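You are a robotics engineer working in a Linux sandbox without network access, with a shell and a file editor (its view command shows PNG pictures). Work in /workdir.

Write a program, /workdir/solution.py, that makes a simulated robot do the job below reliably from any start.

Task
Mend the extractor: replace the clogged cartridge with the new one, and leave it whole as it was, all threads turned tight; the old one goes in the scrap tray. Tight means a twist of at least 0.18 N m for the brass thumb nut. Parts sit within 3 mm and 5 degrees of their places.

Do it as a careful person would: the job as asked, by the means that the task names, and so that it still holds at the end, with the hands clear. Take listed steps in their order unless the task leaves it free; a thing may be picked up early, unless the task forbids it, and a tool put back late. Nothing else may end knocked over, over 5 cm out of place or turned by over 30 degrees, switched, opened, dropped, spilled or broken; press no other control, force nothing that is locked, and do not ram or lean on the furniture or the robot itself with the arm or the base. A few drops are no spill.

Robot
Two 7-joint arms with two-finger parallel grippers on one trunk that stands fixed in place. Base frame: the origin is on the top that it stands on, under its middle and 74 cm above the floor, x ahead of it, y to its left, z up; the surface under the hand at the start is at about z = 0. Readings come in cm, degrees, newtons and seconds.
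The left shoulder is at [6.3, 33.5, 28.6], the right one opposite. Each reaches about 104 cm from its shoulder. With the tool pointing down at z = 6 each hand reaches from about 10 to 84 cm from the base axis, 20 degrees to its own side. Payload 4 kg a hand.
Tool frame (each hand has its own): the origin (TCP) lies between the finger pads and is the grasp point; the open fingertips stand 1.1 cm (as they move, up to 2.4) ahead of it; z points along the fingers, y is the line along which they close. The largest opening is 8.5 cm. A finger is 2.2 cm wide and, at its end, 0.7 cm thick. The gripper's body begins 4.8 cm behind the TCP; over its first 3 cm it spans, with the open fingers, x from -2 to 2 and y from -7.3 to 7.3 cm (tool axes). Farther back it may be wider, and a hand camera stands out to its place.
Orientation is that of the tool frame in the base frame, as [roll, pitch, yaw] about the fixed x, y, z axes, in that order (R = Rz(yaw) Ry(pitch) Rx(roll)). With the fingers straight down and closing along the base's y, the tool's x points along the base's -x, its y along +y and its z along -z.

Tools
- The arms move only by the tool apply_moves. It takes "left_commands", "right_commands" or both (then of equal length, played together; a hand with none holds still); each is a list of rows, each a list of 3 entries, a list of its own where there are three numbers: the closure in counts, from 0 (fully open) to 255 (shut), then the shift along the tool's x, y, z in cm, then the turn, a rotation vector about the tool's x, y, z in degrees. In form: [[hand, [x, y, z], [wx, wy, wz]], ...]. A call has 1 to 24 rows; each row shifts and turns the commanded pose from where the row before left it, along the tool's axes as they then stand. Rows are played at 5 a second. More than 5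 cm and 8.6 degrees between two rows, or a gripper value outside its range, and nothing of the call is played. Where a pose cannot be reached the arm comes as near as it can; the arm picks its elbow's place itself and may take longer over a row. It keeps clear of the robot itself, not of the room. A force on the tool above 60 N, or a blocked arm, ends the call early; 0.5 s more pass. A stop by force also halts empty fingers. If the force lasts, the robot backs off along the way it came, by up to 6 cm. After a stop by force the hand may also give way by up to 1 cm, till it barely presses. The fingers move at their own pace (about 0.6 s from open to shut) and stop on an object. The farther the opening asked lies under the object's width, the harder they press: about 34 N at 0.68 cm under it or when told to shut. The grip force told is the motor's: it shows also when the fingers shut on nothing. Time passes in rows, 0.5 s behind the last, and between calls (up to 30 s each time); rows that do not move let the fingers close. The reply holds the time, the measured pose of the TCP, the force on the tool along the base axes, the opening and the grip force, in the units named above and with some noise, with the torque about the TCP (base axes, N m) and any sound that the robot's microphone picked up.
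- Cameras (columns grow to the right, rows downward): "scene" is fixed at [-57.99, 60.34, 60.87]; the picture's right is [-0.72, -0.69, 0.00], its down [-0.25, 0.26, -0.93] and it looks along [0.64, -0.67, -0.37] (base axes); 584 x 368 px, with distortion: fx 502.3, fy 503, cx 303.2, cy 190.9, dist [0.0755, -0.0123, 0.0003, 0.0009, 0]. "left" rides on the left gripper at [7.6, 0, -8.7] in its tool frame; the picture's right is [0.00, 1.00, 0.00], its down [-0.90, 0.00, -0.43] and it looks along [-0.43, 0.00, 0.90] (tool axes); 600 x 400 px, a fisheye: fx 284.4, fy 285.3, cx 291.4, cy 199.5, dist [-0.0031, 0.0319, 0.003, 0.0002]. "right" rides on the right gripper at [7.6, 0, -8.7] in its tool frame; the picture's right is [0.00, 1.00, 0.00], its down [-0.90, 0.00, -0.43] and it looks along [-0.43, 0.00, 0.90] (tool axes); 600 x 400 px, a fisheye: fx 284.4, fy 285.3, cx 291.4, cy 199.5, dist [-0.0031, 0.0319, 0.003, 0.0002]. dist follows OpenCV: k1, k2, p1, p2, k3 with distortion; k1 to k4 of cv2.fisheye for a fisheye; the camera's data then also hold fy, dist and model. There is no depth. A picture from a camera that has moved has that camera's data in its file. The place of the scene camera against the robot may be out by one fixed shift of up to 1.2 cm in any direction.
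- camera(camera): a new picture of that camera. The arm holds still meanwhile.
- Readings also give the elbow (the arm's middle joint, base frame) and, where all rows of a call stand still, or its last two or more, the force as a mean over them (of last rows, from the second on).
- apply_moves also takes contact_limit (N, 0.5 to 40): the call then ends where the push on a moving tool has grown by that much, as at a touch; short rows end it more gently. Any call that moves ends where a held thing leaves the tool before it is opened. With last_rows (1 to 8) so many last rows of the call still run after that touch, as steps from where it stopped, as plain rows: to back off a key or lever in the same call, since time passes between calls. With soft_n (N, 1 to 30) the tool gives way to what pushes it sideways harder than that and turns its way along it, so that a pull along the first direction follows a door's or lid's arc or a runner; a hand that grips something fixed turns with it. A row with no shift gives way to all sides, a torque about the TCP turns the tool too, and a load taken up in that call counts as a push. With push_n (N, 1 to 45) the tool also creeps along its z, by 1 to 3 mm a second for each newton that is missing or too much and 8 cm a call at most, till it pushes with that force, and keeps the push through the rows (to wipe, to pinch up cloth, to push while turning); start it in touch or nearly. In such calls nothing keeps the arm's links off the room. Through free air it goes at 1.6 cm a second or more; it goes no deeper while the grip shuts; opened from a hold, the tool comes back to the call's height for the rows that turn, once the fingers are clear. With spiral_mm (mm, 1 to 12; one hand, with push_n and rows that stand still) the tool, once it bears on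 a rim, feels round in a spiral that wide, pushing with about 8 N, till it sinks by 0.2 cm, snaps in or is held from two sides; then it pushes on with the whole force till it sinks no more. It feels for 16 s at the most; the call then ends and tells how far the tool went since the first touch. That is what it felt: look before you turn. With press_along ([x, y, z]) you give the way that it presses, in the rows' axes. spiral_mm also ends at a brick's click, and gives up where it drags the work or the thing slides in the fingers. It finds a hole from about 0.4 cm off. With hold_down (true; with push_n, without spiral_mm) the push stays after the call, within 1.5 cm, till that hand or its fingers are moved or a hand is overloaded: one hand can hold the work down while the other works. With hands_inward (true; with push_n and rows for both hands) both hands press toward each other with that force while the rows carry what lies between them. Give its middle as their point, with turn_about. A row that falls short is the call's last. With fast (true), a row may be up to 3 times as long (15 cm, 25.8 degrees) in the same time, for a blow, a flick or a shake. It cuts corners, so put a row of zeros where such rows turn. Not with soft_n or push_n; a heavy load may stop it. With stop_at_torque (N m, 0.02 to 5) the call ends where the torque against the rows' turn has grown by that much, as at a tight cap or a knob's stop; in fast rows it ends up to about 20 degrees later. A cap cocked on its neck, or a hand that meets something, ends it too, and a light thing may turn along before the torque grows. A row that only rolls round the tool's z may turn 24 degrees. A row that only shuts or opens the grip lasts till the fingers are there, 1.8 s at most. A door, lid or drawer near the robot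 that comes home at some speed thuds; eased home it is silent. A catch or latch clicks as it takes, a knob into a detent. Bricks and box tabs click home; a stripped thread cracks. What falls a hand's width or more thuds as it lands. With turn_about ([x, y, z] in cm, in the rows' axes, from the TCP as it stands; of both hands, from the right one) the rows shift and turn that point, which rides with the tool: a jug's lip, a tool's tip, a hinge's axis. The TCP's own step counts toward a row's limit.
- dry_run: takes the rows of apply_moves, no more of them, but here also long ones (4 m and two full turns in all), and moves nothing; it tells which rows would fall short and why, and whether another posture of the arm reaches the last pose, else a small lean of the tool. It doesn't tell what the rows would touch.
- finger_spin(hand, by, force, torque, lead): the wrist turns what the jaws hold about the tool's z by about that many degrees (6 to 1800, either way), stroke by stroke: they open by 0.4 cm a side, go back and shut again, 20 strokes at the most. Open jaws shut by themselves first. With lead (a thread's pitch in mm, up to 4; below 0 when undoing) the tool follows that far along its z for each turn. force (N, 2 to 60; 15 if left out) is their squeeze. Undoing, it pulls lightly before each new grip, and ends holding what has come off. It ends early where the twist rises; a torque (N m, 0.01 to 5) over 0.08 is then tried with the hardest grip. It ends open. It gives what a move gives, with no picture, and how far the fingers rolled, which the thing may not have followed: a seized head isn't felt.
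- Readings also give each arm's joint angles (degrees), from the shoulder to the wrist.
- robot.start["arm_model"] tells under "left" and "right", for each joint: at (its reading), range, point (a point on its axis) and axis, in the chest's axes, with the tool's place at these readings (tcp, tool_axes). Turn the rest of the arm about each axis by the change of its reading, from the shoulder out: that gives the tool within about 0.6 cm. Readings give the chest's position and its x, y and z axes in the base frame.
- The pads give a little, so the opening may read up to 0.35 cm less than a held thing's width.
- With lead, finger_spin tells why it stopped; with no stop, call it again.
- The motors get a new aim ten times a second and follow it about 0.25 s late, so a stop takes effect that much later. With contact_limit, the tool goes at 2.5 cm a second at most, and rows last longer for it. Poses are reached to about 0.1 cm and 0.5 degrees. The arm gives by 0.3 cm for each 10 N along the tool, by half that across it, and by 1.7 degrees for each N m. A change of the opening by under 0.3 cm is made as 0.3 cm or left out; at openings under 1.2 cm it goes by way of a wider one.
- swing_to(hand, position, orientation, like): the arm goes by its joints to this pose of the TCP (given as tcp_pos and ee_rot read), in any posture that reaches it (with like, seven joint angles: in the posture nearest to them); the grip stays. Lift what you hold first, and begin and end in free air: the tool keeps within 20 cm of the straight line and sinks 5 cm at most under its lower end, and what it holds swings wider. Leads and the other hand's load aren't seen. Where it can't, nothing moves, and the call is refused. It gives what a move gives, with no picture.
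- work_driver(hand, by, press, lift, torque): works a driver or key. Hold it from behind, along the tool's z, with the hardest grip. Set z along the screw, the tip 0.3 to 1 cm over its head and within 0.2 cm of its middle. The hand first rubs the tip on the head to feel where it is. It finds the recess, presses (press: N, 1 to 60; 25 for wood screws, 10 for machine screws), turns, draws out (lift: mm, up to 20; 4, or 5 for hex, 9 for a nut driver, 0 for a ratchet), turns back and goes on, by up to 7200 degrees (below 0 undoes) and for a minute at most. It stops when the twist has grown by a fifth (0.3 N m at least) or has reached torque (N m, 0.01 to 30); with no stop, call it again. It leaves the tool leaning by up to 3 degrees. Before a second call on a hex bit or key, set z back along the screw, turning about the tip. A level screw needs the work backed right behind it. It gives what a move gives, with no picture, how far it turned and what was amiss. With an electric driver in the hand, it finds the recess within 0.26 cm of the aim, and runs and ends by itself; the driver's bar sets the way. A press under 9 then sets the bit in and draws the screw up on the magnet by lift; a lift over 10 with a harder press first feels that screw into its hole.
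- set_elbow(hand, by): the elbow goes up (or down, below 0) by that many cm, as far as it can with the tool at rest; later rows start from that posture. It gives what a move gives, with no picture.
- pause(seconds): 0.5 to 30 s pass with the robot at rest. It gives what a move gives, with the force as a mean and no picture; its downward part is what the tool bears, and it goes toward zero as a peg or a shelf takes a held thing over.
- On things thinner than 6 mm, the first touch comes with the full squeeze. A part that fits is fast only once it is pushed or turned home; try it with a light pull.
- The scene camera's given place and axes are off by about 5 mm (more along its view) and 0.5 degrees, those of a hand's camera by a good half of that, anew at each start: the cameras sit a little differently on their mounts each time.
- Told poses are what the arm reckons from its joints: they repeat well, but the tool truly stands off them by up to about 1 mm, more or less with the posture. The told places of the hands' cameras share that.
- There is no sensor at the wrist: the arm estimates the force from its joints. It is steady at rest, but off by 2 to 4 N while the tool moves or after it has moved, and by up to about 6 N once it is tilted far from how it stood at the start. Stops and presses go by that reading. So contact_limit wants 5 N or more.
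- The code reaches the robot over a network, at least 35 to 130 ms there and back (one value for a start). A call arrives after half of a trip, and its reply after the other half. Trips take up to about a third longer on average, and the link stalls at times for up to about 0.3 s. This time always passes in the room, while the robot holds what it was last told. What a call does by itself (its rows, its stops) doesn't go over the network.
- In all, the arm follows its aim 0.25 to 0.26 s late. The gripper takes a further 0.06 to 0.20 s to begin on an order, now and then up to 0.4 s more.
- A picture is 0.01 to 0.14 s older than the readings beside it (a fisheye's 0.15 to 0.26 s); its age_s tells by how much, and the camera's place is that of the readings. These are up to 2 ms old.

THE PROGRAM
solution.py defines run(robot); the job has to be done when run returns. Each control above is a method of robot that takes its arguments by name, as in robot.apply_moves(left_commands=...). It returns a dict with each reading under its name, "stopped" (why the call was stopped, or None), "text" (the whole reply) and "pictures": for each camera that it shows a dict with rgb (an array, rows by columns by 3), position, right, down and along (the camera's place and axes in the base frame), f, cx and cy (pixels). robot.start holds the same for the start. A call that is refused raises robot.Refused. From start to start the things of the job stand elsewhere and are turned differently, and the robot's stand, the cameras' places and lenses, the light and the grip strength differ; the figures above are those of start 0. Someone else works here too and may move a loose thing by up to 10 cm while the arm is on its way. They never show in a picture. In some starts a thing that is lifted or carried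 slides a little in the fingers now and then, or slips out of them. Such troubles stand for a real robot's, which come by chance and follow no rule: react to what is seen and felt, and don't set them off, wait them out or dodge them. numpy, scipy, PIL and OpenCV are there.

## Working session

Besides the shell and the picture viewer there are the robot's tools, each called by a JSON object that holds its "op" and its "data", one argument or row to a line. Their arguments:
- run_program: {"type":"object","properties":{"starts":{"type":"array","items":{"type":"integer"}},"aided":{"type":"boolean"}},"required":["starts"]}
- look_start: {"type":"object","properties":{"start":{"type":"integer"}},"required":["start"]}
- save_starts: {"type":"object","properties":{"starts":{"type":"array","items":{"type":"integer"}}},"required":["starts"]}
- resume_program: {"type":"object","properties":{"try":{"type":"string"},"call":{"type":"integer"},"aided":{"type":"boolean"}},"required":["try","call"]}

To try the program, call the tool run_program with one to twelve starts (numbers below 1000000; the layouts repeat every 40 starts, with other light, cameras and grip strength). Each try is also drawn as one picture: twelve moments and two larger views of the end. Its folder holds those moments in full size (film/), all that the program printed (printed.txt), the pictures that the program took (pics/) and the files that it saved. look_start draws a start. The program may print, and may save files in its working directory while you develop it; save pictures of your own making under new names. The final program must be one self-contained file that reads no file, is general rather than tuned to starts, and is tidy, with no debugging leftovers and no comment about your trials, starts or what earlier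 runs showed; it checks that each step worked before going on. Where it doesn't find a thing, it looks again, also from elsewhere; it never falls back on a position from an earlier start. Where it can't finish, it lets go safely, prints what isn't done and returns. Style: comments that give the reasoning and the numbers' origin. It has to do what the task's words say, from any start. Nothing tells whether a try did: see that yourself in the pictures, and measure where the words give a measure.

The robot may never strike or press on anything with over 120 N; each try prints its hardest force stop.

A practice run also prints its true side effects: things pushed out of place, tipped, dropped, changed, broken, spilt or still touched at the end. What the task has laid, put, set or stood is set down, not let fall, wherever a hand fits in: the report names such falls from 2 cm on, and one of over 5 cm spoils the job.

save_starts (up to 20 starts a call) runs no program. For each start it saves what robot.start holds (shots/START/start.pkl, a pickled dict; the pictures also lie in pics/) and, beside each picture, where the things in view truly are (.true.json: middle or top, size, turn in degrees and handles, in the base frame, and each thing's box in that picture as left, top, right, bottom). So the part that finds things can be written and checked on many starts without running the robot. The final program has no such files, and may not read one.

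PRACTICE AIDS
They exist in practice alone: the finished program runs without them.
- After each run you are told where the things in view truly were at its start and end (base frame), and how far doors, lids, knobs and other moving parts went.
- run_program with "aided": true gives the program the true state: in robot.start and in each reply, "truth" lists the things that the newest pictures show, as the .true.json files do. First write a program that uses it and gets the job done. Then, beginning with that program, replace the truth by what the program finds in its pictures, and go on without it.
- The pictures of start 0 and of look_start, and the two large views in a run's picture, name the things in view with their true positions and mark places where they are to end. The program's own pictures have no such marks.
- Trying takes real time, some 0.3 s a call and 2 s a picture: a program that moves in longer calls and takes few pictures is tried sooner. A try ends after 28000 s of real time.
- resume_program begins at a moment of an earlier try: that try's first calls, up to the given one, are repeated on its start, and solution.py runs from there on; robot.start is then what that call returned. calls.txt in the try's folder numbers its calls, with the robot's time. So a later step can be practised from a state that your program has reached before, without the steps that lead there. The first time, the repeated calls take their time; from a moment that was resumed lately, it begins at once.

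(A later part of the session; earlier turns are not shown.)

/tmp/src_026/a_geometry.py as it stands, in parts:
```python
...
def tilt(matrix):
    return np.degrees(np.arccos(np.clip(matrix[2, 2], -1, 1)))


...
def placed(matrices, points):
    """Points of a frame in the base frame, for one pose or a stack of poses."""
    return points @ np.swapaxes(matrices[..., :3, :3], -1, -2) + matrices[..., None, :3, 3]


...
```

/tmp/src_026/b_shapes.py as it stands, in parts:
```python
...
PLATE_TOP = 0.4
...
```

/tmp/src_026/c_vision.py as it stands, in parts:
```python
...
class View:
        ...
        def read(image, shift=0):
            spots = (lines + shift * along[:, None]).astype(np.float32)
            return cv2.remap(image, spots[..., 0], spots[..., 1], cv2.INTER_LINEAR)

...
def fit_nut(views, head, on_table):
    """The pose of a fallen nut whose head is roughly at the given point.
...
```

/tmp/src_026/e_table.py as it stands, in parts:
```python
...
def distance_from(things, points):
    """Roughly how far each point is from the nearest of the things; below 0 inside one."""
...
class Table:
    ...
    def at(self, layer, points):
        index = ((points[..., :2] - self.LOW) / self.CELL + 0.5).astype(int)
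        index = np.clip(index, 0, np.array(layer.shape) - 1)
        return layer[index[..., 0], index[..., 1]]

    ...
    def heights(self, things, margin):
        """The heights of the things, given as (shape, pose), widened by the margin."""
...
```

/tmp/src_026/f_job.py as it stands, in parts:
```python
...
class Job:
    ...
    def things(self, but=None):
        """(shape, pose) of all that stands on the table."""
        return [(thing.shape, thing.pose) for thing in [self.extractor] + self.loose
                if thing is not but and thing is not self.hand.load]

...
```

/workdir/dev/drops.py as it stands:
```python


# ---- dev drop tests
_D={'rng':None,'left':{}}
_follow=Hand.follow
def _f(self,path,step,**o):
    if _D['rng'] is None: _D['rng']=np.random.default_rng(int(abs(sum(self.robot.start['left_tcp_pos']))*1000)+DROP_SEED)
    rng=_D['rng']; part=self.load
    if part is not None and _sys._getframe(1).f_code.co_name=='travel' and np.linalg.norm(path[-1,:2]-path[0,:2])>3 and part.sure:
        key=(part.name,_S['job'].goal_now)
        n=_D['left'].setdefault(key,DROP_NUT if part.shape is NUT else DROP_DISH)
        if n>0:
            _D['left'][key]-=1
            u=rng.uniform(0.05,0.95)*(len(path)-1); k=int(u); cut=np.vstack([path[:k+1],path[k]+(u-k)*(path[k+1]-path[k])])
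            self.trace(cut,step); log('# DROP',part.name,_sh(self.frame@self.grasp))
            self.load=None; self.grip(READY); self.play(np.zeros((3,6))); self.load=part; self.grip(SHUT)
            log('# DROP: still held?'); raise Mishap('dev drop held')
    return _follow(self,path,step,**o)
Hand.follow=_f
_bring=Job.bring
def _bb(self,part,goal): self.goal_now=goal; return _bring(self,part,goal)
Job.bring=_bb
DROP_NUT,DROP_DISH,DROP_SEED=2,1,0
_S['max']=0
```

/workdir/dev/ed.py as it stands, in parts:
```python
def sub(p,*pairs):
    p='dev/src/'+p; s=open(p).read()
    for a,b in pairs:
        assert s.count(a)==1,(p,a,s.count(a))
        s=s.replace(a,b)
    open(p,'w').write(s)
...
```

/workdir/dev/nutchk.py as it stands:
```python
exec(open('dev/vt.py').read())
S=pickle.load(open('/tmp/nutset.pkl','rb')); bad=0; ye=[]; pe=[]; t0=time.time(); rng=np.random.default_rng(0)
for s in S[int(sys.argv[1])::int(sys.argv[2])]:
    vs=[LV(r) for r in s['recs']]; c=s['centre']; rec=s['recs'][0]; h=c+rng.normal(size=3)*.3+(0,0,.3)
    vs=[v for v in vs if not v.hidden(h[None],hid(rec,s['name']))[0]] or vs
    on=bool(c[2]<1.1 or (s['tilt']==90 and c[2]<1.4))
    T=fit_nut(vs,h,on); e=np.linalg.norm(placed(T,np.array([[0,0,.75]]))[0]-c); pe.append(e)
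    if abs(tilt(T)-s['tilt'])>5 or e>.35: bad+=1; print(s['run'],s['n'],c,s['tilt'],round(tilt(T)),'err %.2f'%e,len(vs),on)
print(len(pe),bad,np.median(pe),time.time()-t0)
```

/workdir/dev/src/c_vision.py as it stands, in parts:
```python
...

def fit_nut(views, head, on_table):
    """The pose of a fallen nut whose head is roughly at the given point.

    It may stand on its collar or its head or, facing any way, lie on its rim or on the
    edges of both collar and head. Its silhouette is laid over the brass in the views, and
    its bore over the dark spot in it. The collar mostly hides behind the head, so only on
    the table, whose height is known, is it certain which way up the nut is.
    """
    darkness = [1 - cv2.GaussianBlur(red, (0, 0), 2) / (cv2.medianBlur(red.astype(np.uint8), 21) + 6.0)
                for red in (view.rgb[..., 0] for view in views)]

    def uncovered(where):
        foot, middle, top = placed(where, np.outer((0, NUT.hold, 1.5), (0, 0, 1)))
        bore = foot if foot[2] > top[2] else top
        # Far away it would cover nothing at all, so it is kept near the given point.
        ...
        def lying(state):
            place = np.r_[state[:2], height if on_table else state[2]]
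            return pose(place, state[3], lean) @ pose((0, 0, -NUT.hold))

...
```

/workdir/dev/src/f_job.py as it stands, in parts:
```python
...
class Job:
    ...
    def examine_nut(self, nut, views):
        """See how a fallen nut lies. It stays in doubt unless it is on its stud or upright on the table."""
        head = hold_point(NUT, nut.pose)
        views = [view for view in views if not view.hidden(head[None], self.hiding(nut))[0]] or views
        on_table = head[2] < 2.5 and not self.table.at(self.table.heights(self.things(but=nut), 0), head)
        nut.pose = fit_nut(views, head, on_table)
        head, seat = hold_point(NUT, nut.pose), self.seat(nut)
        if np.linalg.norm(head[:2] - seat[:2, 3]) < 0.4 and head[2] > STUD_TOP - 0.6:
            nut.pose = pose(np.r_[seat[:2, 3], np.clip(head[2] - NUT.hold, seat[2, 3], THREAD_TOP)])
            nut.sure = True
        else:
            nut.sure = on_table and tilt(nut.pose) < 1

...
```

{"op": "run_program", "data": {
  "starts": [8,6,13,19,24,30,37,39],
  "aided": true
}}

```text
start 8: the program ran to its end; ended at 36 s after 27 calls; force stops 0; side effects: none; picture: runs/026_start8/film.png
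truly, at the start (base frame, cm): new cartridge middle [21.2, 20.7, 1.5], turned 33.0 degrees; blue prefilter middle [30.0, -25.0, 4.5], turned -90.0 degrees; black grille middle [30.0, -25.0, 6.9], turned -90.0 degrees; brass thumb nut middle [30.0, -15.8, 7.0], turned -90.0 degrees; brass thumb nut middle [30.0, -34.2, 7.0], turned -90.0 degrees; scrap tray top [20.2, -55.7, 0.4], turned -122.0 degrees; leaflet middle [50.8, -17.2, 13.3], turned -89.0 degrees; red paint jar middle [50.0, 11.0, 5.1], turned -74.0 degrees; scrap tray middle [20.2, -55.7, 1.5], turned -122.0 degrees; blue paint jar middle [68.0, -56.0, 5.1], turned -106.0 degrees; orange paint jar middle [68.0, 8.0, 5.1], turned -110.0 degrees
truly, at the end (base frame, cm): new cartridge middle [21.2, 20.7, 1.5], turned 33.0 degrees; blue prefilter middle [30.0, -25.0, 4.5], turned -90.0 degrees; black grille middle [30.0, -25.0, 6.9], turned -90.0 degrees; brass thumb nut middle [30.0, -15.8, 7.0], turned -90.0 degrees; brass thumb nut middle [30.0, -34.2, 7.0], turned -90.0 degrees; scrap tray top [20.2, -55.7, 0.4], turned -122.0 degrees; purple paint jar middle [40.0, 36.0, 5.1], turned -100.0 degrees; blue paint jar middle [24.0, 37.0, 5.1], turned -102.0 degrees; leaflet middle [50.8, -17.2, 13.3], turned -89.0 degrees; red paint jar middle [50.0, 11.0, 5.1], turned -74.0 degrees; scrap tray middle [20.2, -55.7, 1.5], turned -122.0 degrees
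"solution.py", line 1378, in bring
    self.work_with(self.choose_grasp(part, goal)[0])
                   ~~~~~~~~~~~~~~~~~^^^^^^^^^^^^
  File "solution.py", line 1725, in g
    r=f(self,*a,**k)
  File "solution.py", line 1296, in choose_grasp
    others = [(shape, where) for shape, where in self.things(but=part)
                                                 ~~~~~~~~~~~^^^^^^^^^^
  File "solution.py", line 987, in things
    if thing is not but and thing is not self.hand.load]
                                         ^^^^^^^^^^^^^^
AttributeError: 'NoneType' object has no attribute 'load'

cpu 5

start 6: the program ran to its end; ended at 37 s after 28 calls; force stops 0; side effects: none; picture: runs/026_start6/film.png
truly, at the start (base frame, cm): new cartridge middle [23.6, 41.5, 1.5], turned -88.0 degrees; blue prefilter middle [35.0, 20.0, 4.5], turned -90.0 degrees; black grille middle [35.0, 20.0, 6.9], turned -90.0 degrees; brass thumb nut middle [35.0, 29.2, 7.0], turned -90.0 degrees; brass thumb nut middle [35.0, 10.8, 7.0], turned -90.0 degrees; scrap tray top [18.6, -14.8, 0.4], turned -63.0 degrees; red paint jar middle [55.0, 56.0, 5.1], turned -74.0 degrees; orange paint jar middle [73.0, 53.0, 5.1], turned -110.0 degrees; leaflet middle [59.8, 23.6, 13.3], turned -77.0 degrees; purple paint jar middle [45.0, 81.0, 5.1], turned -100.0 degrees; scrap tray middle [18.6, -14.8, 1.5], turned -63.0 degrees; dried pour middle [68.0, 75.0, 0.9], turned -95.0 degrees; blue paint jar middle [29.0, 82.0, 5.1], turned -102.0 degrees
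truly, at the end (base frame, cm): new cartridge middle [23.6, 41.5, 1.5], turned -88.0 degrees; blue prefilter middle [35.0, 20.0, 4.5], turned -90.0 degrees; black grille middle [35.0, 20.0, 6.9], turned -90.0 degrees; brass thumb nut middle [35.0, 29.2, 7.0], turned -90.0 degrees; brass thumb nut middle [35.0, 10.8, 7.0], turned -90.0 degrees; scrap tray top [18.6, -14.8, 0.4], turned -63.0 degrees; yellow paint jar middle [28.0, -42.0, 5.1], turned -85.0 degrees; green paint jar middle [43.0, -40.0, 5.1], turned -79.0 degrees; leaflet middle [59.8, 23.6, 13.3], turned -77.0 degrees; scrap tray middle [18.6, -14.8, 1.5], turned -63.0 degrees; red paint jar middle [55.0, 56.0, 5.1], turned -74.0 degrees
"solution.py", line 1378, in bring
    self.work_with(self.choose_grasp(part, goal)[0])
                   ~~~~~~~~~~~~~~~~~^^^^^^^^^^^^
  File "solution.py", line 1725, in g
    r=f(self,*a,**k)
  File "solution.py", line 1296, in choose_grasp
    others = [(shape, where) for shape, where in self.things(but=part)
                                                 ~~~~~~~~~~~^^^^^^^^^^
  File "solution.py", line 987, in things
    if thing is not but and thing is not self.hand.load]
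                                         ^^^^^^^^^^^^^^
AttributeError: 'NoneType' object has no attribute 'load'

cpu 5

start 13: the program ran to its end; ended at 38 s after 27 calls; force stops 0; side effects: none; picture: runs/026_start13/film.png
truly, at the start (base frame, cm): new cartridge middle [26.1, 8.9, 1.5], turned 115.0 degrees; blue prefilter middle [35.0, -30.0, 4.5], turned -90.0 degrees; black grille middle [35.0, -30.0, 6.9], turned -90.0 degrees; brass thumb nut middle [35.0, -20.8, 7.0], turned -90.0 degrees; brass thumb nut middle [35.0, -39.2, 7.0], turned -90.0 degrees; scrap tray top [30.9, -56.9, 0.4], turned -51.0 degrees; red paint jar middle [55.0, 6.0, 5.1], turned -74.0 degrees; scrap tray middle [30.9, -56.9, 1.5], turned -51.0 degrees; leaflet middle [65.6, -29.8, 13.3], turned -85.0 degrees; orange paint jar middle [73.0, 3.0, 5.1], turned -110.0 degrees; blue paint jar middle [73.0, -61.0, 5.1], turned -106.0 degrees
truly, at the end (base frame, cm): new cartridge middle [26.1, 8.9, 1.5], turned 115.0 degrees; blue prefilter middle [35.0, -30.0, 4.5], turned -90.0 degrees; black grille middle [35.0, -30.0, 6.9], turned -90.0 degrees; brass thumb nut middle [35.0, -20.8, 7.0], turned -90.0 degrees; brass thumb nut middle [35.0, -39.2, 7.0], turned -90.0 degrees; scrap tray top [30.9, -56.9, 0.4], turned -51.0 degrees; blue paint jar middle [29.0, 32.0, 5.1], turned -102.0 degrees; purple paint jar middle [45.0, 31.0, 5.1], turned -100.0 degrees; scrap tray middle [30.9, -56.9, 1.5], turned -51.0 degrees; leaflet middle [65.6, -29.8, 13.3], turned -85.0 degrees
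"solution.py", line 1378, in bring
    self.work_with(self.choose_grasp(part, goal)[0])
                   ~~~~~~~~~~~~~~~~~^^^^^^^^^^^^
  File "solution.py", line 1725, in g
    r=f(self,*a,**k)
  File "solution.py", line 1296, in choose_grasp
    others = [(shape, where) for shape, where in self.things(but=part)
                                                 ~~~~~~~~~~~^^^^^^^^^^
  File "solution.py", line 987, in things
    if thing is not but and thing is not self.hand.load]
                                         ^^^^^^^^^^^^^^
AttributeError: 'NoneType' object has no attribute 'load'

cpu 5

start 19: the program ran to its end; ended at 36 s after 28 calls; force stops 0; side effects: none; picture: runs/026_start19/film.png
truly, at the start (base frame, cm): new cartridge middle [24.0, 49.9, 1.5], turned -116.0 degrees; blue prefilter middle [25.0, 20.0, 4.5], turned -90.0 degrees; black grille middle [25.0, 20.0, 6.9], turned -90.0 degrees; brass thumb nut middle [25.0, 29.2, 7.0], turned -90.0 degrees; brass thumb nut middle [25.0, 10.8, 7.0], turned -90.0 degrees; scrap tray top [17.4, -8.5, 0.4], turned -72.0 degrees; red paint jar middle [45.0, 56.0, 5.1], turned -74.0 degrees; leaflet middle [49.1, 21.0, 13.3], turned -98.0 degrees; orange paint jar middle [63.0, 53.0, 5.1], turned -110.0 degrees; purple paint jar middle [35.0, 81.0, 5.1], turned -100.0 degrees; scrap tray middle [17.4, -8.5, 1.5], turned -72.0 degrees; blue paint jar middle [63.0, -11.0, 5.1], turned -106.0 degrees; dried pour middle [58.0, 75.0, 0.9], turned -95.0 degrees; blue paint jar middle [19.0, 82.0, 5.1], turned -102.0 degrees
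truly, at the end (base frame, cm): new cartridge middle [24.0, 49.9, 1.5], turned -116.0 degrees; blue prefilter middle [25.0, 20.0, 4.5], turned -90.0 degrees; black grille middle [25.0, 20.0, 6.9], turned -90.0 degrees; brass thumb nut middle [25.0, 29.2, 7.0], turned -90.0 degrees; brass thumb nut middle [25.0, 10.8, 7.0], turned -90.0 degrees; scrap tray top [17.4, -8.5, 0.4], turned -72.0 degrees; green paint jar middle [33.0, -40.0, 5.1], turned -79.0 degrees; leaflet middle [49.1, 21.0, 13.3], turned -98.0 degrees; yellow paint jar middle [18.0, -42.0, 5.1], turned -85.0 degrees; red paint jar middle [45.0, 56.0, 5.1], turned -74.0 degrees; dried pour middle [54.0, -32.0, 0.9], turned -93.0 degrees; scrap tray middle [17.4, -8.5, 1.5], turned -72.0 degrees
"solution.py", line 1378, in bring
    self.work_with(self.choose_grasp(part, goal)[0])
                   ~~~~~~~~~~~~~~~~~^^^^^^^^^^^^
  File "solution.py", line 1725, in g
    r=f(self,*a,**k)
  File "solution.py", line 1296, in choose_grasp
    others = [(shape, where) for shape, where in self.things(but=part)
                                                 ~~~~~~~~~~~^^^^^^^^^^
  File "solution.py", line 987, in things
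    if thing is not but and thing is not self.hand.load]
                                         ^^^^^^^^^^^^^^
AttributeError: 'NoneType' object has no attribute 'load'

cpu 5

start 24: the program ran to its end; ended at 39 s after 28 calls; force stops 0; side effects: none; picture: runs/026_start24/film.png
truly, at the start (base frame, cm): new cartridge middle [21.5, 2.4, 1.5], turned 141.0 degrees; blue prefilter middle [35.0, -30.0, 4.5], turned -90.0 degrees; black grille middle [35.0, -30.0, 6.9], turned -90.0 degrees; brass thumb nut middle [35.0, -20.8, 7.0], turned -90.0 degrees; brass thumb nut middle [35.0, -39.2, 7.0], turned -90.0 degrees; scrap tray top [22.3, -64.2, 0.4], turned -57.0 degrees; red paint jar middle [55.0, 6.0, 5.1], turned -74.0 degrees; orange paint jar middle [73.0, 3.0, 5.1], turned -110.0 degrees; leaflet middle [60.9, -29.1, 13.3], turned -82.0 degrees; scrap tray middle [22.3, -64.2, 1.5], turned -57.0 degrees; dried pour middle [68.0, 25.0, 0.9], turned -95.0 degrees; purple paint jar middle [45.0, 31.0, 5.1], turned -100.0 degrees; blue paint jar middle [73.0, -61.0, 5.1], turned -106.0 degrees
truly, at the end (base frame, cm): new cartridge middle [21.5, 2.4, 1.5], turned 141.0 degrees; blue prefilter middle [35.0, -30.0, 4.5], turned -90.0 degrees; black grille middle [35.0, -30.0, 6.9], turned -90.0 degrees; brass thumb nut middle [35.0, -20.8, 7.0], turned -90.0 degrees; brass thumb nut middle [35.0, -39.2, 7.0], turned -90.0 degrees; scrap tray top [22.3, -64.2, 0.4], turned -57.0 degrees; blue paint jar middle [29.0, 32.0, 5.1], turned -102.0 degrees; purple paint jar middle [45.0, 31.0, 5.1], turned -100.0 degrees; leaflet middle [60.9, -29.1, 13.3], turned -82.0 degrees
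"solution.py", line 1378, in bring
    self.work_with(self.choose_grasp(part, goal)[0])
                   ~~~~~~~~~~~~~~~~~^^^^^^^^^^^^
  File "solution.py", line 1725, in g
    r=f(self,*a,**k)
  File "solution.py", line 1296, in choose_grasp
    others = [(shape, where) for shape, where in self.things(but=part)
                                                 ~~~~~~~~~~~^^^^^^^^^^
  File "solution.py", line 987, in things
    if thing is not but and thing is not self.hand.load]
                                         ^^^^^^^^^^^^^^
AttributeError: 'NoneType' object has no attribute 'load'

cpu 5

start 30: the program ran to its end; ended at 36 s after 26 calls; force stops 0; side effects: none; picture: runs/026_start30/film.png
truly, at the start (base frame, cm): new cartridge middle [17.0, -12.5, 1.5], turned -66.0 degrees; blue prefilter middle [35.0, -30.0, 4.5], turned -90.0 degrees; black grille middle [35.0, -30.0, 6.9], turned -90.0 degrees; brass thumb nut middle [35.0, -20.8, 7.0], turned -90.0 degrees; brass thumb nut middle [35.0, -39.2, 7.0], turned -90.0 degrees; scrap tray top [29.0, -56.7, 0.4], turned -114.0 degrees; red paint jar middle [55.0, 6.0, 5.1], turned -74.0 degrees; scrap tray middle [29.0, -56.7, 1.5], turned -114.0 degrees; leaflet middle [57.5, -30.2, 13.3], turned -82.0 degrees; orange paint jar middle [73.0, 3.0, 5.1], turned -110.0 degrees; blue paint jar middle [73.0, -61.0, 5.1], turned -106.0 degrees
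truly, at the end (base frame, cm): new cartridge middle [17.0, -12.5, 1.5], turned -66.0 degrees; blue prefilter middle [35.0, -30.0, 4.5], turned -90.0 degrees; black grille middle [35.0, -30.0, 6.9], turned -90.0 degrees; brass thumb nut middle [35.0, -20.8, 7.0], turned -90.0 degrees; brass thumb nut middle [35.0, -39.2, 7.0], turned -90.0 degrees; scrap tray top [29.0, -56.7, 0.4], turned -114.0 degrees; blue paint jar middle [29.0, 32.0, 5.1], turned -102.0 degrees; purple paint jar middle [45.0, 31.0, 5.1], turned -100.0 degrees; leaflet middle [57.5, -30.2, 13.3], turned -82.0 degrees; scrap tray middle [29.0, -56.7, 1.5], turned -114.0 degrees
"solution.py", line 1378, in bring
    self.work_with(self.choose_grasp(part, goal)[0])
                   ~~~~~~~~~~~~~~~~~^^^^^^^^^^^^
  File "solution.py", line 1725, in g
    r=f(self,*a,**k)
  File "solution.py", line 1296, in choose_grasp
    others = [(shape, where) for shape, where in self.things(but=part)
                                                 ~~~~~~~~~~~^^^^^^^^^^
  File "solution.py", line 987, in things
    if thing is not but and thing is not self.hand.load]
                                         ^^^^^^^^^^^^^^
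AttributeError: 'NoneType' object has no attribute 'load'

cpu 5

start 37: the program ran to its end; ended at 39 s after 26 calls; force stops 0; side effects: none; picture: runs/026_start37/film.png
truly, at the start (base frame, cm): new cartridge middle [38.0, 43.1, 1.5], turned 16.0 degrees; blue prefilter middle [35.0, 20.0, 4.5], turned -90.0 degrees; black grille middle [35.0, 20.0, 6.9], turned -90.0 degrees; brass thumb nut middle [35.0, 29.2, 7.0], turned -90.0 degrees; brass thumb nut middle [35.0, 10.8, 7.0], turned -90.0 degrees; scrap tray top [17.2, -14.3, 0.4], turned -72.0 degrees; red paint jar middle [55.0, 56.0, 5.1], turned -74.0 degrees; purple paint jar middle [45.0, 81.0, 5.1], turned -100.0 degrees; blue paint jar middle [29.0, 82.0, 5.1], turned -102.0 degrees; orange paint jar middle [73.0, 53.0, 5.1], turned -110.0 degrees; leaflet middle [65.2, 20.4, 13.3], turned -86.0 degrees; scrap tray middle [17.2, -14.3, 1.5], turned -72.0 degrees
truly, at the end (base frame, cm): new cartridge middle [38.0, 43.1, 1.5], turned 16.0 degrees; blue prefilter middle [35.0, 20.0, 4.5], turned -90.0 degrees; black grille middle [35.0, 20.0, 6.9], turned -90.0 degrees; brass thumb nut middle [35.0, 29.2, 7.0], turned -90.0 degrees; brass thumb nut middle [35.0, 10.8, 7.0], turned -90.0 degrees; scrap tray top [17.2, -14.3, 0.4], turned -72.0 degrees; yellow paint jar middle [28.0, -42.0, 5.1], turned -85.0 degrees; green paint jar middle [43.0, -40.0, 5.1], turned -79.0 degrees; scrap tray middle [17.2, -14.3, 1.5], turned -72.0 degrees; leaflet middle [65.2, 20.4, 13.3], turned -86.0 degrees; red paint jar middle [55.0, 56.0, 5.1], turned -74.0 degrees
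"solution.py", line 1378, in bring
    self.work_with(self.choose_grasp(part, goal)[0])
                   ~~~~~~~~~~~~~~~~~^^^^^^^^^^^^
  File "solution.py", line 1725, in g
    r=f(self,*a,**k)
  File "solution.py", line 1296, in choose_grasp
    others = [(shape, where) for shape, where in self.things(but=part)
                                                 ~~~~~~~~~~~^^^^^^^^^^
  File "solution.py", line 987, in things
    if thing is not but and thing is not self.hand.load]
                                         ^^^^^^^^^^^^^^
AttributeError: 'NoneType' object has no attribute 'load'

cpu 5

start 39: the program ran to its end; ended at 38 s after 26 calls; force stops 0; side effects: none; picture: runs/026_start39/film.png
truly, at the start (base frame, cm): new cartridge middle [19.4, -8.3, 1.5], turned -56.0 degrees; blue prefilter middle [30.0, -25.0, 4.5], turned -90.0 degrees; black grille middle [30.0, -25.0, 6.9], turned -90.0 degrees; brass thumb nut middle [30.0, -15.8, 7.0], turned -90.0 degrees; brass thumb nut middle [30.0, -34.2, 7.0], turned -90.0 degrees; scrap tray top [16.2, -63.0, 0.4], turned -103.0 degrees; red paint jar middle [50.0, 11.0, 5.1], turned -74.0 degrees; blue paint jar middle [68.0, -56.0, 5.1], turned -106.0 degrees; leaflet middle [55.4, -22.6, 13.3], turned -81.0 degrees; orange paint jar middle [68.0, 8.0, 5.1], turned -110.0 degrees; dried pour middle [59.0, -77.0, 0.9], turned -93.0 degrees; green paint jar middle [38.0, -85.0, 5.1], turned -79.0 degrees
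truly, at the end (base frame, cm): new cartridge middle [19.4, -8.3, 1.5], turned -56.0 degrees; blue prefilter middle [30.0, -25.0, 4.5], turned -90.0 degrees; black grille middle [30.0, -25.0, 6.9], turned -90.0 degrees; brass thumb nut middle [30.0, -15.8, 7.0], turned -90.0 degrees; brass thumb nut middle [30.0, -34.2, 7.0], turned -90.0 degrees; scrap tray top [16.2, -63.0, 0.4], turned -103.0 degrees; purple paint jar middle [40.0, 36.0, 5.1], turned -100.0 degrees; blue paint jar middle [24.0, 37.0, 5.1], turned -102.0 degrees; leaflet middle [55.4, -22.6, 13.3], turned -81.0 degrees; red paint jar middle [50.0, 11.0, 5.1], turned -74.0 degrees
"solution.py", line 1378, in bring
    self.work_with(self.choose_grasp(part, goal)[0])
                   ~~~~~~~~~~~~~~~~~^^^^^^^^^^^^
  File "solution.py", line 1725, in g
    r=f(self,*a,**k)
  File "solution.py", line 1296, in choose_grasp
    others = [(shape, where) for shape, where in self.things(but=part)
                                                 ~~~~~~~~~~~^^^^^^^^^^
  File "solution.py", line 987, in things
    if thing is not but and thing is not self.hand.load]
                                         ^^^^^^^^^^^^^^
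AttributeError: 'NoneType' object has no attribute 'load'

cpu 5
```

```bash
cd /workdir && cat > /tmp/e.py <<'EOF'
exec(open('dev/ed.py').read())
sub(F,("if thing is not but and thing is not self.hand.load]","if thing is not but and all(thing is not hand.load for hand in self.hands)]"),
("""        on_table = head[2] < 2.5 and not self.table.at(self.table.heights(self.things(but=nut), 0), head)
        nut.pose = fit_nut(views, head, on_table)
""","""        floor = None
        if head[2] < 2.5:
            x, y, _ = placed(np.linalg.inv(self.extractor.pose), head[None])[0]
            if abs(x) < 9.5 and -10 < y < 8.5:
                floor = PLATE_TOP
            elif distance_from(self.things(but=nut)[1:], head * (1, 1, 0) + (0, 0, 0.2)) > 0:
                floor = 0
        nut.pose = fit_nut(views, head, floor)
"""),
("nut.sure = on_table and tilt(nut.pose) < 1","nut.sure = floor is not None and tilt(nut.pose) < 1"),
('It stays in doubt unless it is on its stud or upright on the table."""','It stays in doubt unless it is on its stud or plainly upright."""'))
sub(C,("def fit_nut(views, head, on_table):","def fit_nut(views, head, floor):"),
("""The collar mostly hides behind the head, so only on
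    the table, whose height is known, is it certain which way up the nut is.""","""The collar mostly hides behind the head, so only on
    a floor of known height (else None) is it certain which way up the nut is."""),
("height if on_table else state[2]]","state[2] if floor is None else floor + height]"))
EOF
python3 /tmp/e.py; grep -n "def distance_from" -A12 dev/src/e_table.py | head -20
sed -i 's/on=bool(c\[2\]<1.1 or (s\[.tilt.\]==90 and c\[2\]<1.4))/on=0 if (c[2]<1.1 or (s["tilt"]==90 and c[2]<1.4)) else 0.4 if c[2]<1.8 else None/' dev/nutchk.py; bash dev/build.sh dev/hooks.py dev/drops.py; cat dev/vt.py | head -20; (python3 dev/nutchk.py 0 2 & python3 dev/nutchk.py 1 2; wait)
```

```text
14:def distance_from(things, points):
15-    """Roughly how far each point is from the nearest of the things; below 0 inside one."""
16-    distance = np.full(points.shape[:-1], np.inf)
17-    for shape, where in things:
18-        local = placed(np.linalg.inv(where), points)
19-        for x, y, radius, bottom, top in shape.solids:
20-            beside = np.hypot(local[..., 0] - x, local[..., 1] - y) - radius
21-            beyond = np.maximum(local[..., 2] - top, bottom - local[..., 2])
22-            distance = np.minimum(distance, np.maximum(beside, beyond))
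23-    return distance
24-
25-
26-class Table:
1773 solution.py
# offline helpers
import sys,glob,json,pickle,time,os; sys.path.insert(0,'dev')
exec(''.join(open(f).read() for f in sorted(glob.glob('dev/src/[abc]_*.py'))))
from mont import mont
np.set_printoptions(suppress=True,precision=2,linewidth=200)
class H:
    def __init__(s,opening=8.5): s.opening=opening; s.mount=np.eye(4)
def pic(f):
    c=json.load(open(f[:-4]+'.json')); c['rgb']=cv2.imread(f)[:,:,::-1].copy(); return c
def V(f,hand,opening=None):
    if opening is not None: hand.opening=opening
    return View(pic(f),hand)
def show(T): return np.r_[T[:3,3],angles(T)]
def overlay(view,items,things=(),scale=2,reach=3):
    im=view.rgb[:,:,::-1].astype(np.uint8).copy(); 
    im=cv2.resize(im,None,fx=scale,fy=scale,interpolation=cv2.INTER_CUBIC)
    cs,_=cv2.findContours(view.clear.astype(np.uint8),cv2.RETR_LIST,cv2.CHAIN_APPROX_NONE)
    cv2.drawContours(im,[c*scale for c in cs],-1,(255,255,0),1)
    for shape,T in items:
        if not shape.walls:
47 0 0.13387220245256218 123.76983952522278
runs/024_start33 957 [ 35.  -20.8   6.9] 0 180 err 0.29 3 None
48 1 0.12475513981311616 124.39012861251831
```

{"op": "run_program", "data": {
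  "starts": [8,6,13,19,24,30,37,39],
  "aided": true
}}

```text
start 8: the program ran to its end; ended at 2491 s after 1665 calls; force stops 0; side effects: none; picture: runs/027_start8/film.png
truly, at the start (base frame, cm): new cartridge middle [21.2, 20.7, 1.5], turned 33.0 degrees; blue prefilter middle [30.0, -25.0, 4.5], turned -90.0 degrees; black grille middle [30.0, -25.0, 6.9], turned -90.0 degrees; brass thumb nut middle [30.0, -15.8, 7.0], turned -90.0 degrees; brass thumb nut middle [30.0, -34.2, 7.0], turned -90.0 degrees; scrap tray top [20.2, -55.7, 0.4], turned -122.0 degrees; leaflet middle [50.8, -17.2, 13.3], turned -89.0 degrees; red paint jar middle [50.0, 11.0, 5.1], turned -74.0 degrees; scrap tray middle [20.2, -55.7, 1.5], turned -122.0 degrees; blue paint jar middle [68.0, -56.0, 5.1], turned -106.0 degrees; orange paint jar middle [68.0, 8.0, 5.1], turned -110.0 degrees
truly, at the end (base frame, cm): blue prefilter middle [29.9, -25.1, 4.5], turned -159.0 degrees; black grille middle [30.0, -25.0, 6.9], turned -90.0 degrees; brass thumb nut middle [25.8, -6.1, 0.8], turned -83.0 degrees; brass thumb nut middle [30.5, -74.9, 2.0], turned 150.0 degrees; clogged cartridge middle [26.9, -75.9, 1.5], turned 132.0 degrees; scrap tray top [23.0, -44.5, 0.4], turned -102.0 degrees; green paint jar middle [38.0, -85.0, 5.1], turned -79.0 degrees; yellow paint jar middle [23.0, -87.0, 5.1], turned -85.0 degrees; purple paint jar middle [40.0, 36.0, 5.1], turned -100.0 degrees; blue paint jar middle [24.0, 37.0, 5.1], turned -102.0 degrees; dried pour middle [59.0, -77.0, 0.9], turned -93.0 degrees; scrap tray middle [23.0, -44.5, 1.5], turned -102.0 degrees; red paint jar middle [50.0, 11.0, 5.1], turned -74.0 degrees; blue paint jar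 middle [68.0, -56.0, 5.1], turned -106.0 degrees
[1660] Stopped: the first nut can't be put in its place. Not done: put the first nut in its place
cpu 173

start 6: the program ran to its end; ended at 2685 s after 1816 calls; force stops 0; side effects: none; picture: runs/027_start6/film.png
truly, at the start (base frame, cm): new cartridge middle [23.6, 41.5, 1.5], turned -88.0 degrees; blue prefilter middle [35.0, 20.0, 4.5], turned -90.0 degrees; black grille middle [35.0, 20.0, 6.9], turned -90.0 degrees; brass thumb nut middle [35.0, 29.2, 7.0], turned -90.0 degrees; brass thumb nut middle [35.0, 10.8, 7.0], turned -90.0 degrees; scrap tray top [18.6, -14.8, 0.4], turned -63.0 degrees; red paint jar middle [55.0, 56.0, 5.1], turned -74.0 degrees; orange paint jar middle [73.0, 53.0, 5.1], turned -110.0 degrees; leaflet middle [59.8, 23.6, 13.3], turned -77.0 degrees; purple paint jar middle [45.0, 81.0, 5.1], turned -100.0 degrees; scrap tray middle [18.6, -14.8, 1.5], turned -63.0 degrees; dried pour middle [68.0, 75.0, 0.9], turned -95.0 degrees; blue paint jar middle [29.0, 82.0, 5.1], turned -102.0 degrees
truly, at the end (base frame, cm): blue prefilter middle [35.0, 20.0, 4.5], turned -116.0 degrees; black grille middle [35.0, 20.0, 6.9], turned -90.0 degrees; brass thumb nut middle [35.0, 29.2, 6.9], turned -62.0 degrees; brass thumb nut middle [35.0, 10.8, 6.9], turned -146.0 degrees; clogged cartridge middle [18.1, -14.6, 1.9], turned 168.0 degrees; scrap tray top [18.6, -14.8, 0.4], turned -63.0 degrees; yellow paint jar middle [28.0, -42.0, 5.1], turned -85.0 degrees; green paint jar middle [43.0, -40.0, 5.1], turned -79.0 degrees; leaflet middle [59.8, 23.6, 13.3], turned -77.0 degrees; scrap tray middle [18.6, -14.8, 1.5], turned -63.0 degrees;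 red paint jar middle [55.0, 56.0, 5.1], turned -74.0 degrees
cpu 146

start 13: the program ran to its end; ended at 2467 s after 1733 calls; force stops 1, the hardest at 60 N; side effects: none; picture: runs/027_start13/film.png
truly, at the start (base frame, cm): new cartridge middle [26.1, 8.9, 1.5], turned 115.0 degrees; blue prefilter middle [35.0, -30.0, 4.5], turned -90.0 degrees; black grille middle [35.0, -30.0, 6.9], turned -90.0 degrees; brass thumb nut middle [35.0, -20.8, 7.0], turned -90.0 degrees; brass thumb nut middle [35.0, -39.2, 7.0], turned -90.0 degrees; scrap tray top [30.9, -56.9, 0.4], turned -51.0 degrees; red paint jar middle [55.0, 6.0, 5.1], turned -74.0 degrees; scrap tray middle [30.9, -56.9, 1.5], turned -51.0 degrees; leaflet middle [65.6, -29.8, 13.3], turned -85.0 degrees; orange paint jar middle [73.0, 3.0, 5.1], turned -110.0 degrees; blue paint jar middle [73.0, -61.0, 5.1], turned -106.0 degrees
truly, at the end (base frame, cm): new cartridge middle [35.1, -30.1, 1.9], turned 54.0 degrees; blue prefilter middle [35.1, -30.0, 4.5], turned -96.0 degrees; black grille middle [35.0, -30.0, 6.9], turned -90.0 degrees; brass thumb nut middle [42.1, -17.2, 1.0], turned -111.0 degrees; brass thumb nut middle [6.0, -66.9, 1.6], turned -172.0 degrees; clogged cartridge middle [9.7, -75.9, 1.9], turned 108.0 degrees; scrap tray top [11.2, -73.7, 0.4], turned -83.0 degrees; blue paint jar middle [29.0, 32.0, 5.1], turned -102.0 degrees; purple paint jar middle [45.0, 31.0, 5.1], turned -100.0 degrees; leaflet middle [65.6, -29.8, 13.3], turned -85.0 degrees
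[1728] Stopped: the first nut can't be put in its place. Not done: put the first nut in its place
cpu 187

start 19: the program ran to its end; ended at 2657 s after 1710 calls; force stops 0; side effects: none; picture: runs/027_start19/film.png
truly, at the start (base frame, cm): new cartridge middle [24.0, 49.9, 1.5], turned -116.0 degrees; blue prefilter middle [25.0, 20.0, 4.5], turned -90.0 degrees; black grille middle [25.0, 20.0, 6.9], turned -90.0 degrees; brass thumb nut middle [25.0, 29.2, 7.0], turned -90.0 degrees; brass thumb nut middle [25.0, 10.8, 7.0], turned -90.0 degrees; scrap tray top [17.4, -8.5, 0.4], turned -72.0 degrees; red paint jar middle [45.0, 56.0, 5.1], turned -74.0 degrees; leaflet middle [49.1, 21.0, 13.3], turned -98.0 degrees; orange paint jar middle [63.0, 53.0, 5.1], turned -110.0 degrees; purple paint jar middle [35.0, 81.0, 5.1], turned -100.0 degrees; scrap tray middle [17.4, -8.5, 1.5], turned -72.0 degrees; blue paint jar middle [63.0, -11.0, 5.1], turned -106.0 degrees; dried pour middle [58.0, 75.0, 0.9], turned -95.0 degrees; blue paint jar middle [19.0, 82.0, 5.1], turned -102.0 degrees
truly, at the end (base frame, cm): blue prefilter middle [25.0, 20.1, 4.5], turned -27.0 degrees; black grille middle [25.0, 20.0, 6.9], turned -90.0 degrees; brass thumb nut middle [25.0, 29.2, 6.9], turned -96.0 degrees; brass thumb nut middle [25.0, 10.8, 6.9], turned -25.0 degrees; clogged cartridge middle [17.4, -8.3, 1.9], turned -94.0 degrees; scrap tray top [17.3, -8.5, 0.4], turned -72.0 degrees; green paint jar middle [33.0, -40.0, 5.1], turned -79.0 degrees; yellow paint jar middle [18.0, -42.0, 5.1], turned -85.0 degrees; red paint jar middle [45.0, 56.0, 5.1], turned -74.0 degrees; dried pour middle [54.0, -32.0, 0.9], turned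 -93.0 degrees; scrap tray middle [17.3, -8.5, 1.5], turned -72.0 degrees
cpu 132

start 24: the program ran to its end; ended at 2666 s after 1750 calls; force stops 0; side effects: none; picture: runs/027_start24/film.png
truly, at the start (base frame, cm): new cartridge middle [21.5, 2.4, 1.5], turned 141.0 degrees; blue prefilter middle [35.0, -30.0, 4.5], turned -90.0 degrees; black grille middle [35.0, -30.0, 6.9], turned -90.0 degrees; brass thumb nut middle [35.0, -20.8, 7.0], turned -90.0 degrees; brass thumb nut middle [35.0, -39.2, 7.0], turned -90.0 degrees; scrap tray top [22.3, -64.2, 0.4], turned -57.0 degrees; red paint jar middle [55.0, 6.0, 5.1], turned -74.0 degrees; orange paint jar middle [73.0, 3.0, 5.1], turned -110.0 degrees; leaflet middle [60.9, -29.1, 13.3], turned -82.0 degrees; scrap tray middle [22.3, -64.2, 1.5], turned -57.0 degrees; dried pour middle [68.0, 25.0, 0.9], turned -95.0 degrees; purple paint jar middle [45.0, 31.0, 5.1], turned -100.0 degrees; blue paint jar middle [73.0, -61.0, 5.1], turned -106.0 degrees
truly, at the end (base frame, cm): new cartridge middle [35.0, -30.0, 1.9], turned 82.0 degrees; blue prefilter middle [34.9, -30.0, 4.5], turned -103.0 degrees; black grille middle [35.0, -30.0, 6.9], turned -90.0 degrees; brass thumb nut middle [35.0, -20.8, 6.9], turned 80.0 degrees; brass thumb nut middle [35.0, -39.2, 6.9], turned 144.0 degrees; clogged cartridge middle [22.4, -64.3, 1.9], turned 126.0 degrees; scrap tray top [22.3, -64.2, 0.4], turned -57.0 degrees; blue paint jar middle [29.0, 32.0, 5.1], turned -102.0 degrees; purple paint jar middle [45.0, 31.0, 5.1], turned -100.0 degrees; leaflet middle [60.9, -29.1, 13.3], turned -82.0 degrees
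cpu 139

start 30: the program ran to its end; ended at 2284 s after 1594 calls; force stops 0; side effects: none; picture: runs/027_start30/film.png
truly, at the start (base frame, cm): new cartridge middle [17.0, -12.5, 1.5], turned -66.0 degrees; blue prefilter middle [35.0, -30.0, 4.5], turned -90.0 degrees; black grille middle [35.0, -30.0, 6.9], turned -90.0 degrees; brass thumb nut middle [35.0, -20.8, 7.0], turned -90.0 degrees; brass thumb nut middle [35.0, -39.2, 7.0], turned -90.0 degrees; scrap tray top [29.0, -56.7, 0.4], turned -114.0 degrees; red paint jar middle [55.0, 6.0, 5.1], turned -74.0 degrees; scrap tray middle [29.0, -56.7, 1.5], turned -114.0 degrees; leaflet middle [57.5, -30.2, 13.3], turned -82.0 degrees; orange paint jar middle [73.0, 3.0, 5.1], turned -110.0 degrees; blue paint jar middle [73.0, -61.0, 5.1], turned -106.0 degrees
truly, at the end (base frame, cm): blue prefilter middle [35.0, -30.1, 4.5], turned -21.0 degrees; black grille middle [35.0, -30.1, 6.9], turned -90.0 degrees; brass thumb nut middle [30.3, -14.3, 0.8], turned -104.0 degrees; brass thumb nut middle [8.1, -68.7, 2.4], turned -177.0 degrees; clogged cartridge middle [8.3, -73.5, 1.5], turned -133.0 degrees; scrap tray top [29.1, -57.2, 0.4], turned -112.0 degrees; blue paint jar middle [29.0, 32.0, 5.1], turned -102.0 degrees; purple paint jar middle [45.0, 31.0, 5.1], turned -100.0 degrees; leaflet middle [57.5, -30.2, 13.3], turned -82.0 degrees; scrap tray middle [29.1, -57.2, 1.5], turned -112.0 degrees
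[1590] Stopped: the first nut can't be put in its place. Not done: put the first nut in its place
cpu 168

start 37: the program ran to its end; ended at 2251 s after 1493 calls; force stops 0; side effects: none; picture: runs/027_start37/film.png
truly, at the start (base frame, cm): new cartridge middle [38.0, 43.1, 1.5], turned 16.0 degrees; blue prefilter middle [35.0, 20.0, 4.5], turned -90.0 degrees; black grille middle [35.0, 20.0, 6.9], turned -90.0 degrees; brass thumb nut middle [35.0, 29.2, 7.0], turned -90.0 degrees; brass thumb nut middle [35.0, 10.8, 7.0], turned -90.0 degrees; scrap tray top [17.2, -14.3, 0.4], turned -72.0 degrees; red paint jar middle [55.0, 56.0, 5.1], turned -74.0 degrees; purple paint jar middle [45.0, 81.0, 5.1], turned -100.0 degrees; blue paint jar middle [29.0, 82.0, 5.1], turned -102.0 degrees; orange paint jar middle [73.0, 53.0, 5.1], turned -110.0 degrees; leaflet middle [65.2, 20.4, 13.3], turned -86.0 degrees; scrap tray middle [17.2, -14.3, 1.5], turned -72.0 degrees
truly, at the end (base frame, cm): blue prefilter middle [35.0, 19.9, 4.5], turned -87.0 degrees; black grille middle [35.0, 20.0, 6.9], turned -90.0 degrees; brass thumb nut middle [35.0, 29.2, 6.9], turned 41.0 degrees; brass thumb nut middle [35.0, 10.8, 6.9], turned -38.0 degrees; clogged cartridge middle [16.5, -14.7, 1.9], turned -103.0 degrees; scrap tray top [17.2, -14.3, 0.4], turned -72.0 degrees; yellow paint jar middle [28.0, -42.0, 5.1], turned -85.0 degrees; green paint jar middle [43.0, -40.0, 5.1], turned -79.0 degrees; leaflet middle [65.2, 20.4, 13.3], turned -86.0 degrees; red paint jar middle [55.0, 56.0, 5.1], turned -74.0 degrees; scrap tray middle [17.2, -14.3, 1.5], turned -72.0 degrees
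cpu 108

start 39: the program ran to its end; ended at 2589 s after 1696 calls; force stops 0; side effects: none; picture: runs/027_start39/film.png
truly, at the start (base frame, cm): new cartridge middle [19.4, -8.3, 1.5], turned -56.0 degrees; blue prefilter middle [30.0, -25.0, 4.5], turned -90.0 degrees; black grille middle [30.0, -25.0, 6.9], turned -90.0 degrees; brass thumb nut middle [30.0, -15.8, 7.0], turned -90.0 degrees; brass thumb nut middle [30.0, -34.2, 7.0], turned -90.0 degrees; scrap tray top [16.2, -63.0, 0.4], turned -103.0 degrees; red paint jar middle [50.0, 11.0, 5.1], turned -74.0 degrees; blue paint jar middle [68.0, -56.0, 5.1], turned -106.0 degrees; leaflet middle [55.4, -22.6, 13.3], turned -81.0 degrees; orange paint jar middle [68.0, 8.0, 5.1], turned -110.0 degrees; dried pour middle [59.0, -77.0, 0.9], turned -93.0 degrees; green paint jar middle [38.0, -85.0, 5.1], turned -79.0 degrees
truly, at the end (base frame, cm): blue prefilter middle [30.0, -25.1, 4.5], turned -154.0 degrees; black grille middle [29.9, -25.1, 6.9], turned -90.0 degrees; brass thumb nut middle [30.0, -15.8, 6.9], turned 66.0 degrees; brass thumb nut middle [30.0, -34.2, 6.9], turned -36.0 degrees; clogged cartridge middle [16.3, -63.1, 1.9], turned -166.0 degrees; scrap tray top [16.2, -63.0, 0.4], turned -103.0 degrees; blue paint jar middle [24.0, 37.0, 5.1], turned -102.0 degrees; leaflet middle [55.4, -22.6, 13.3], turned -81.0 degrees; purple paint jar middle [40.0, 36.0, 5.1], turned -100.0 degrees
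cpu 126
```

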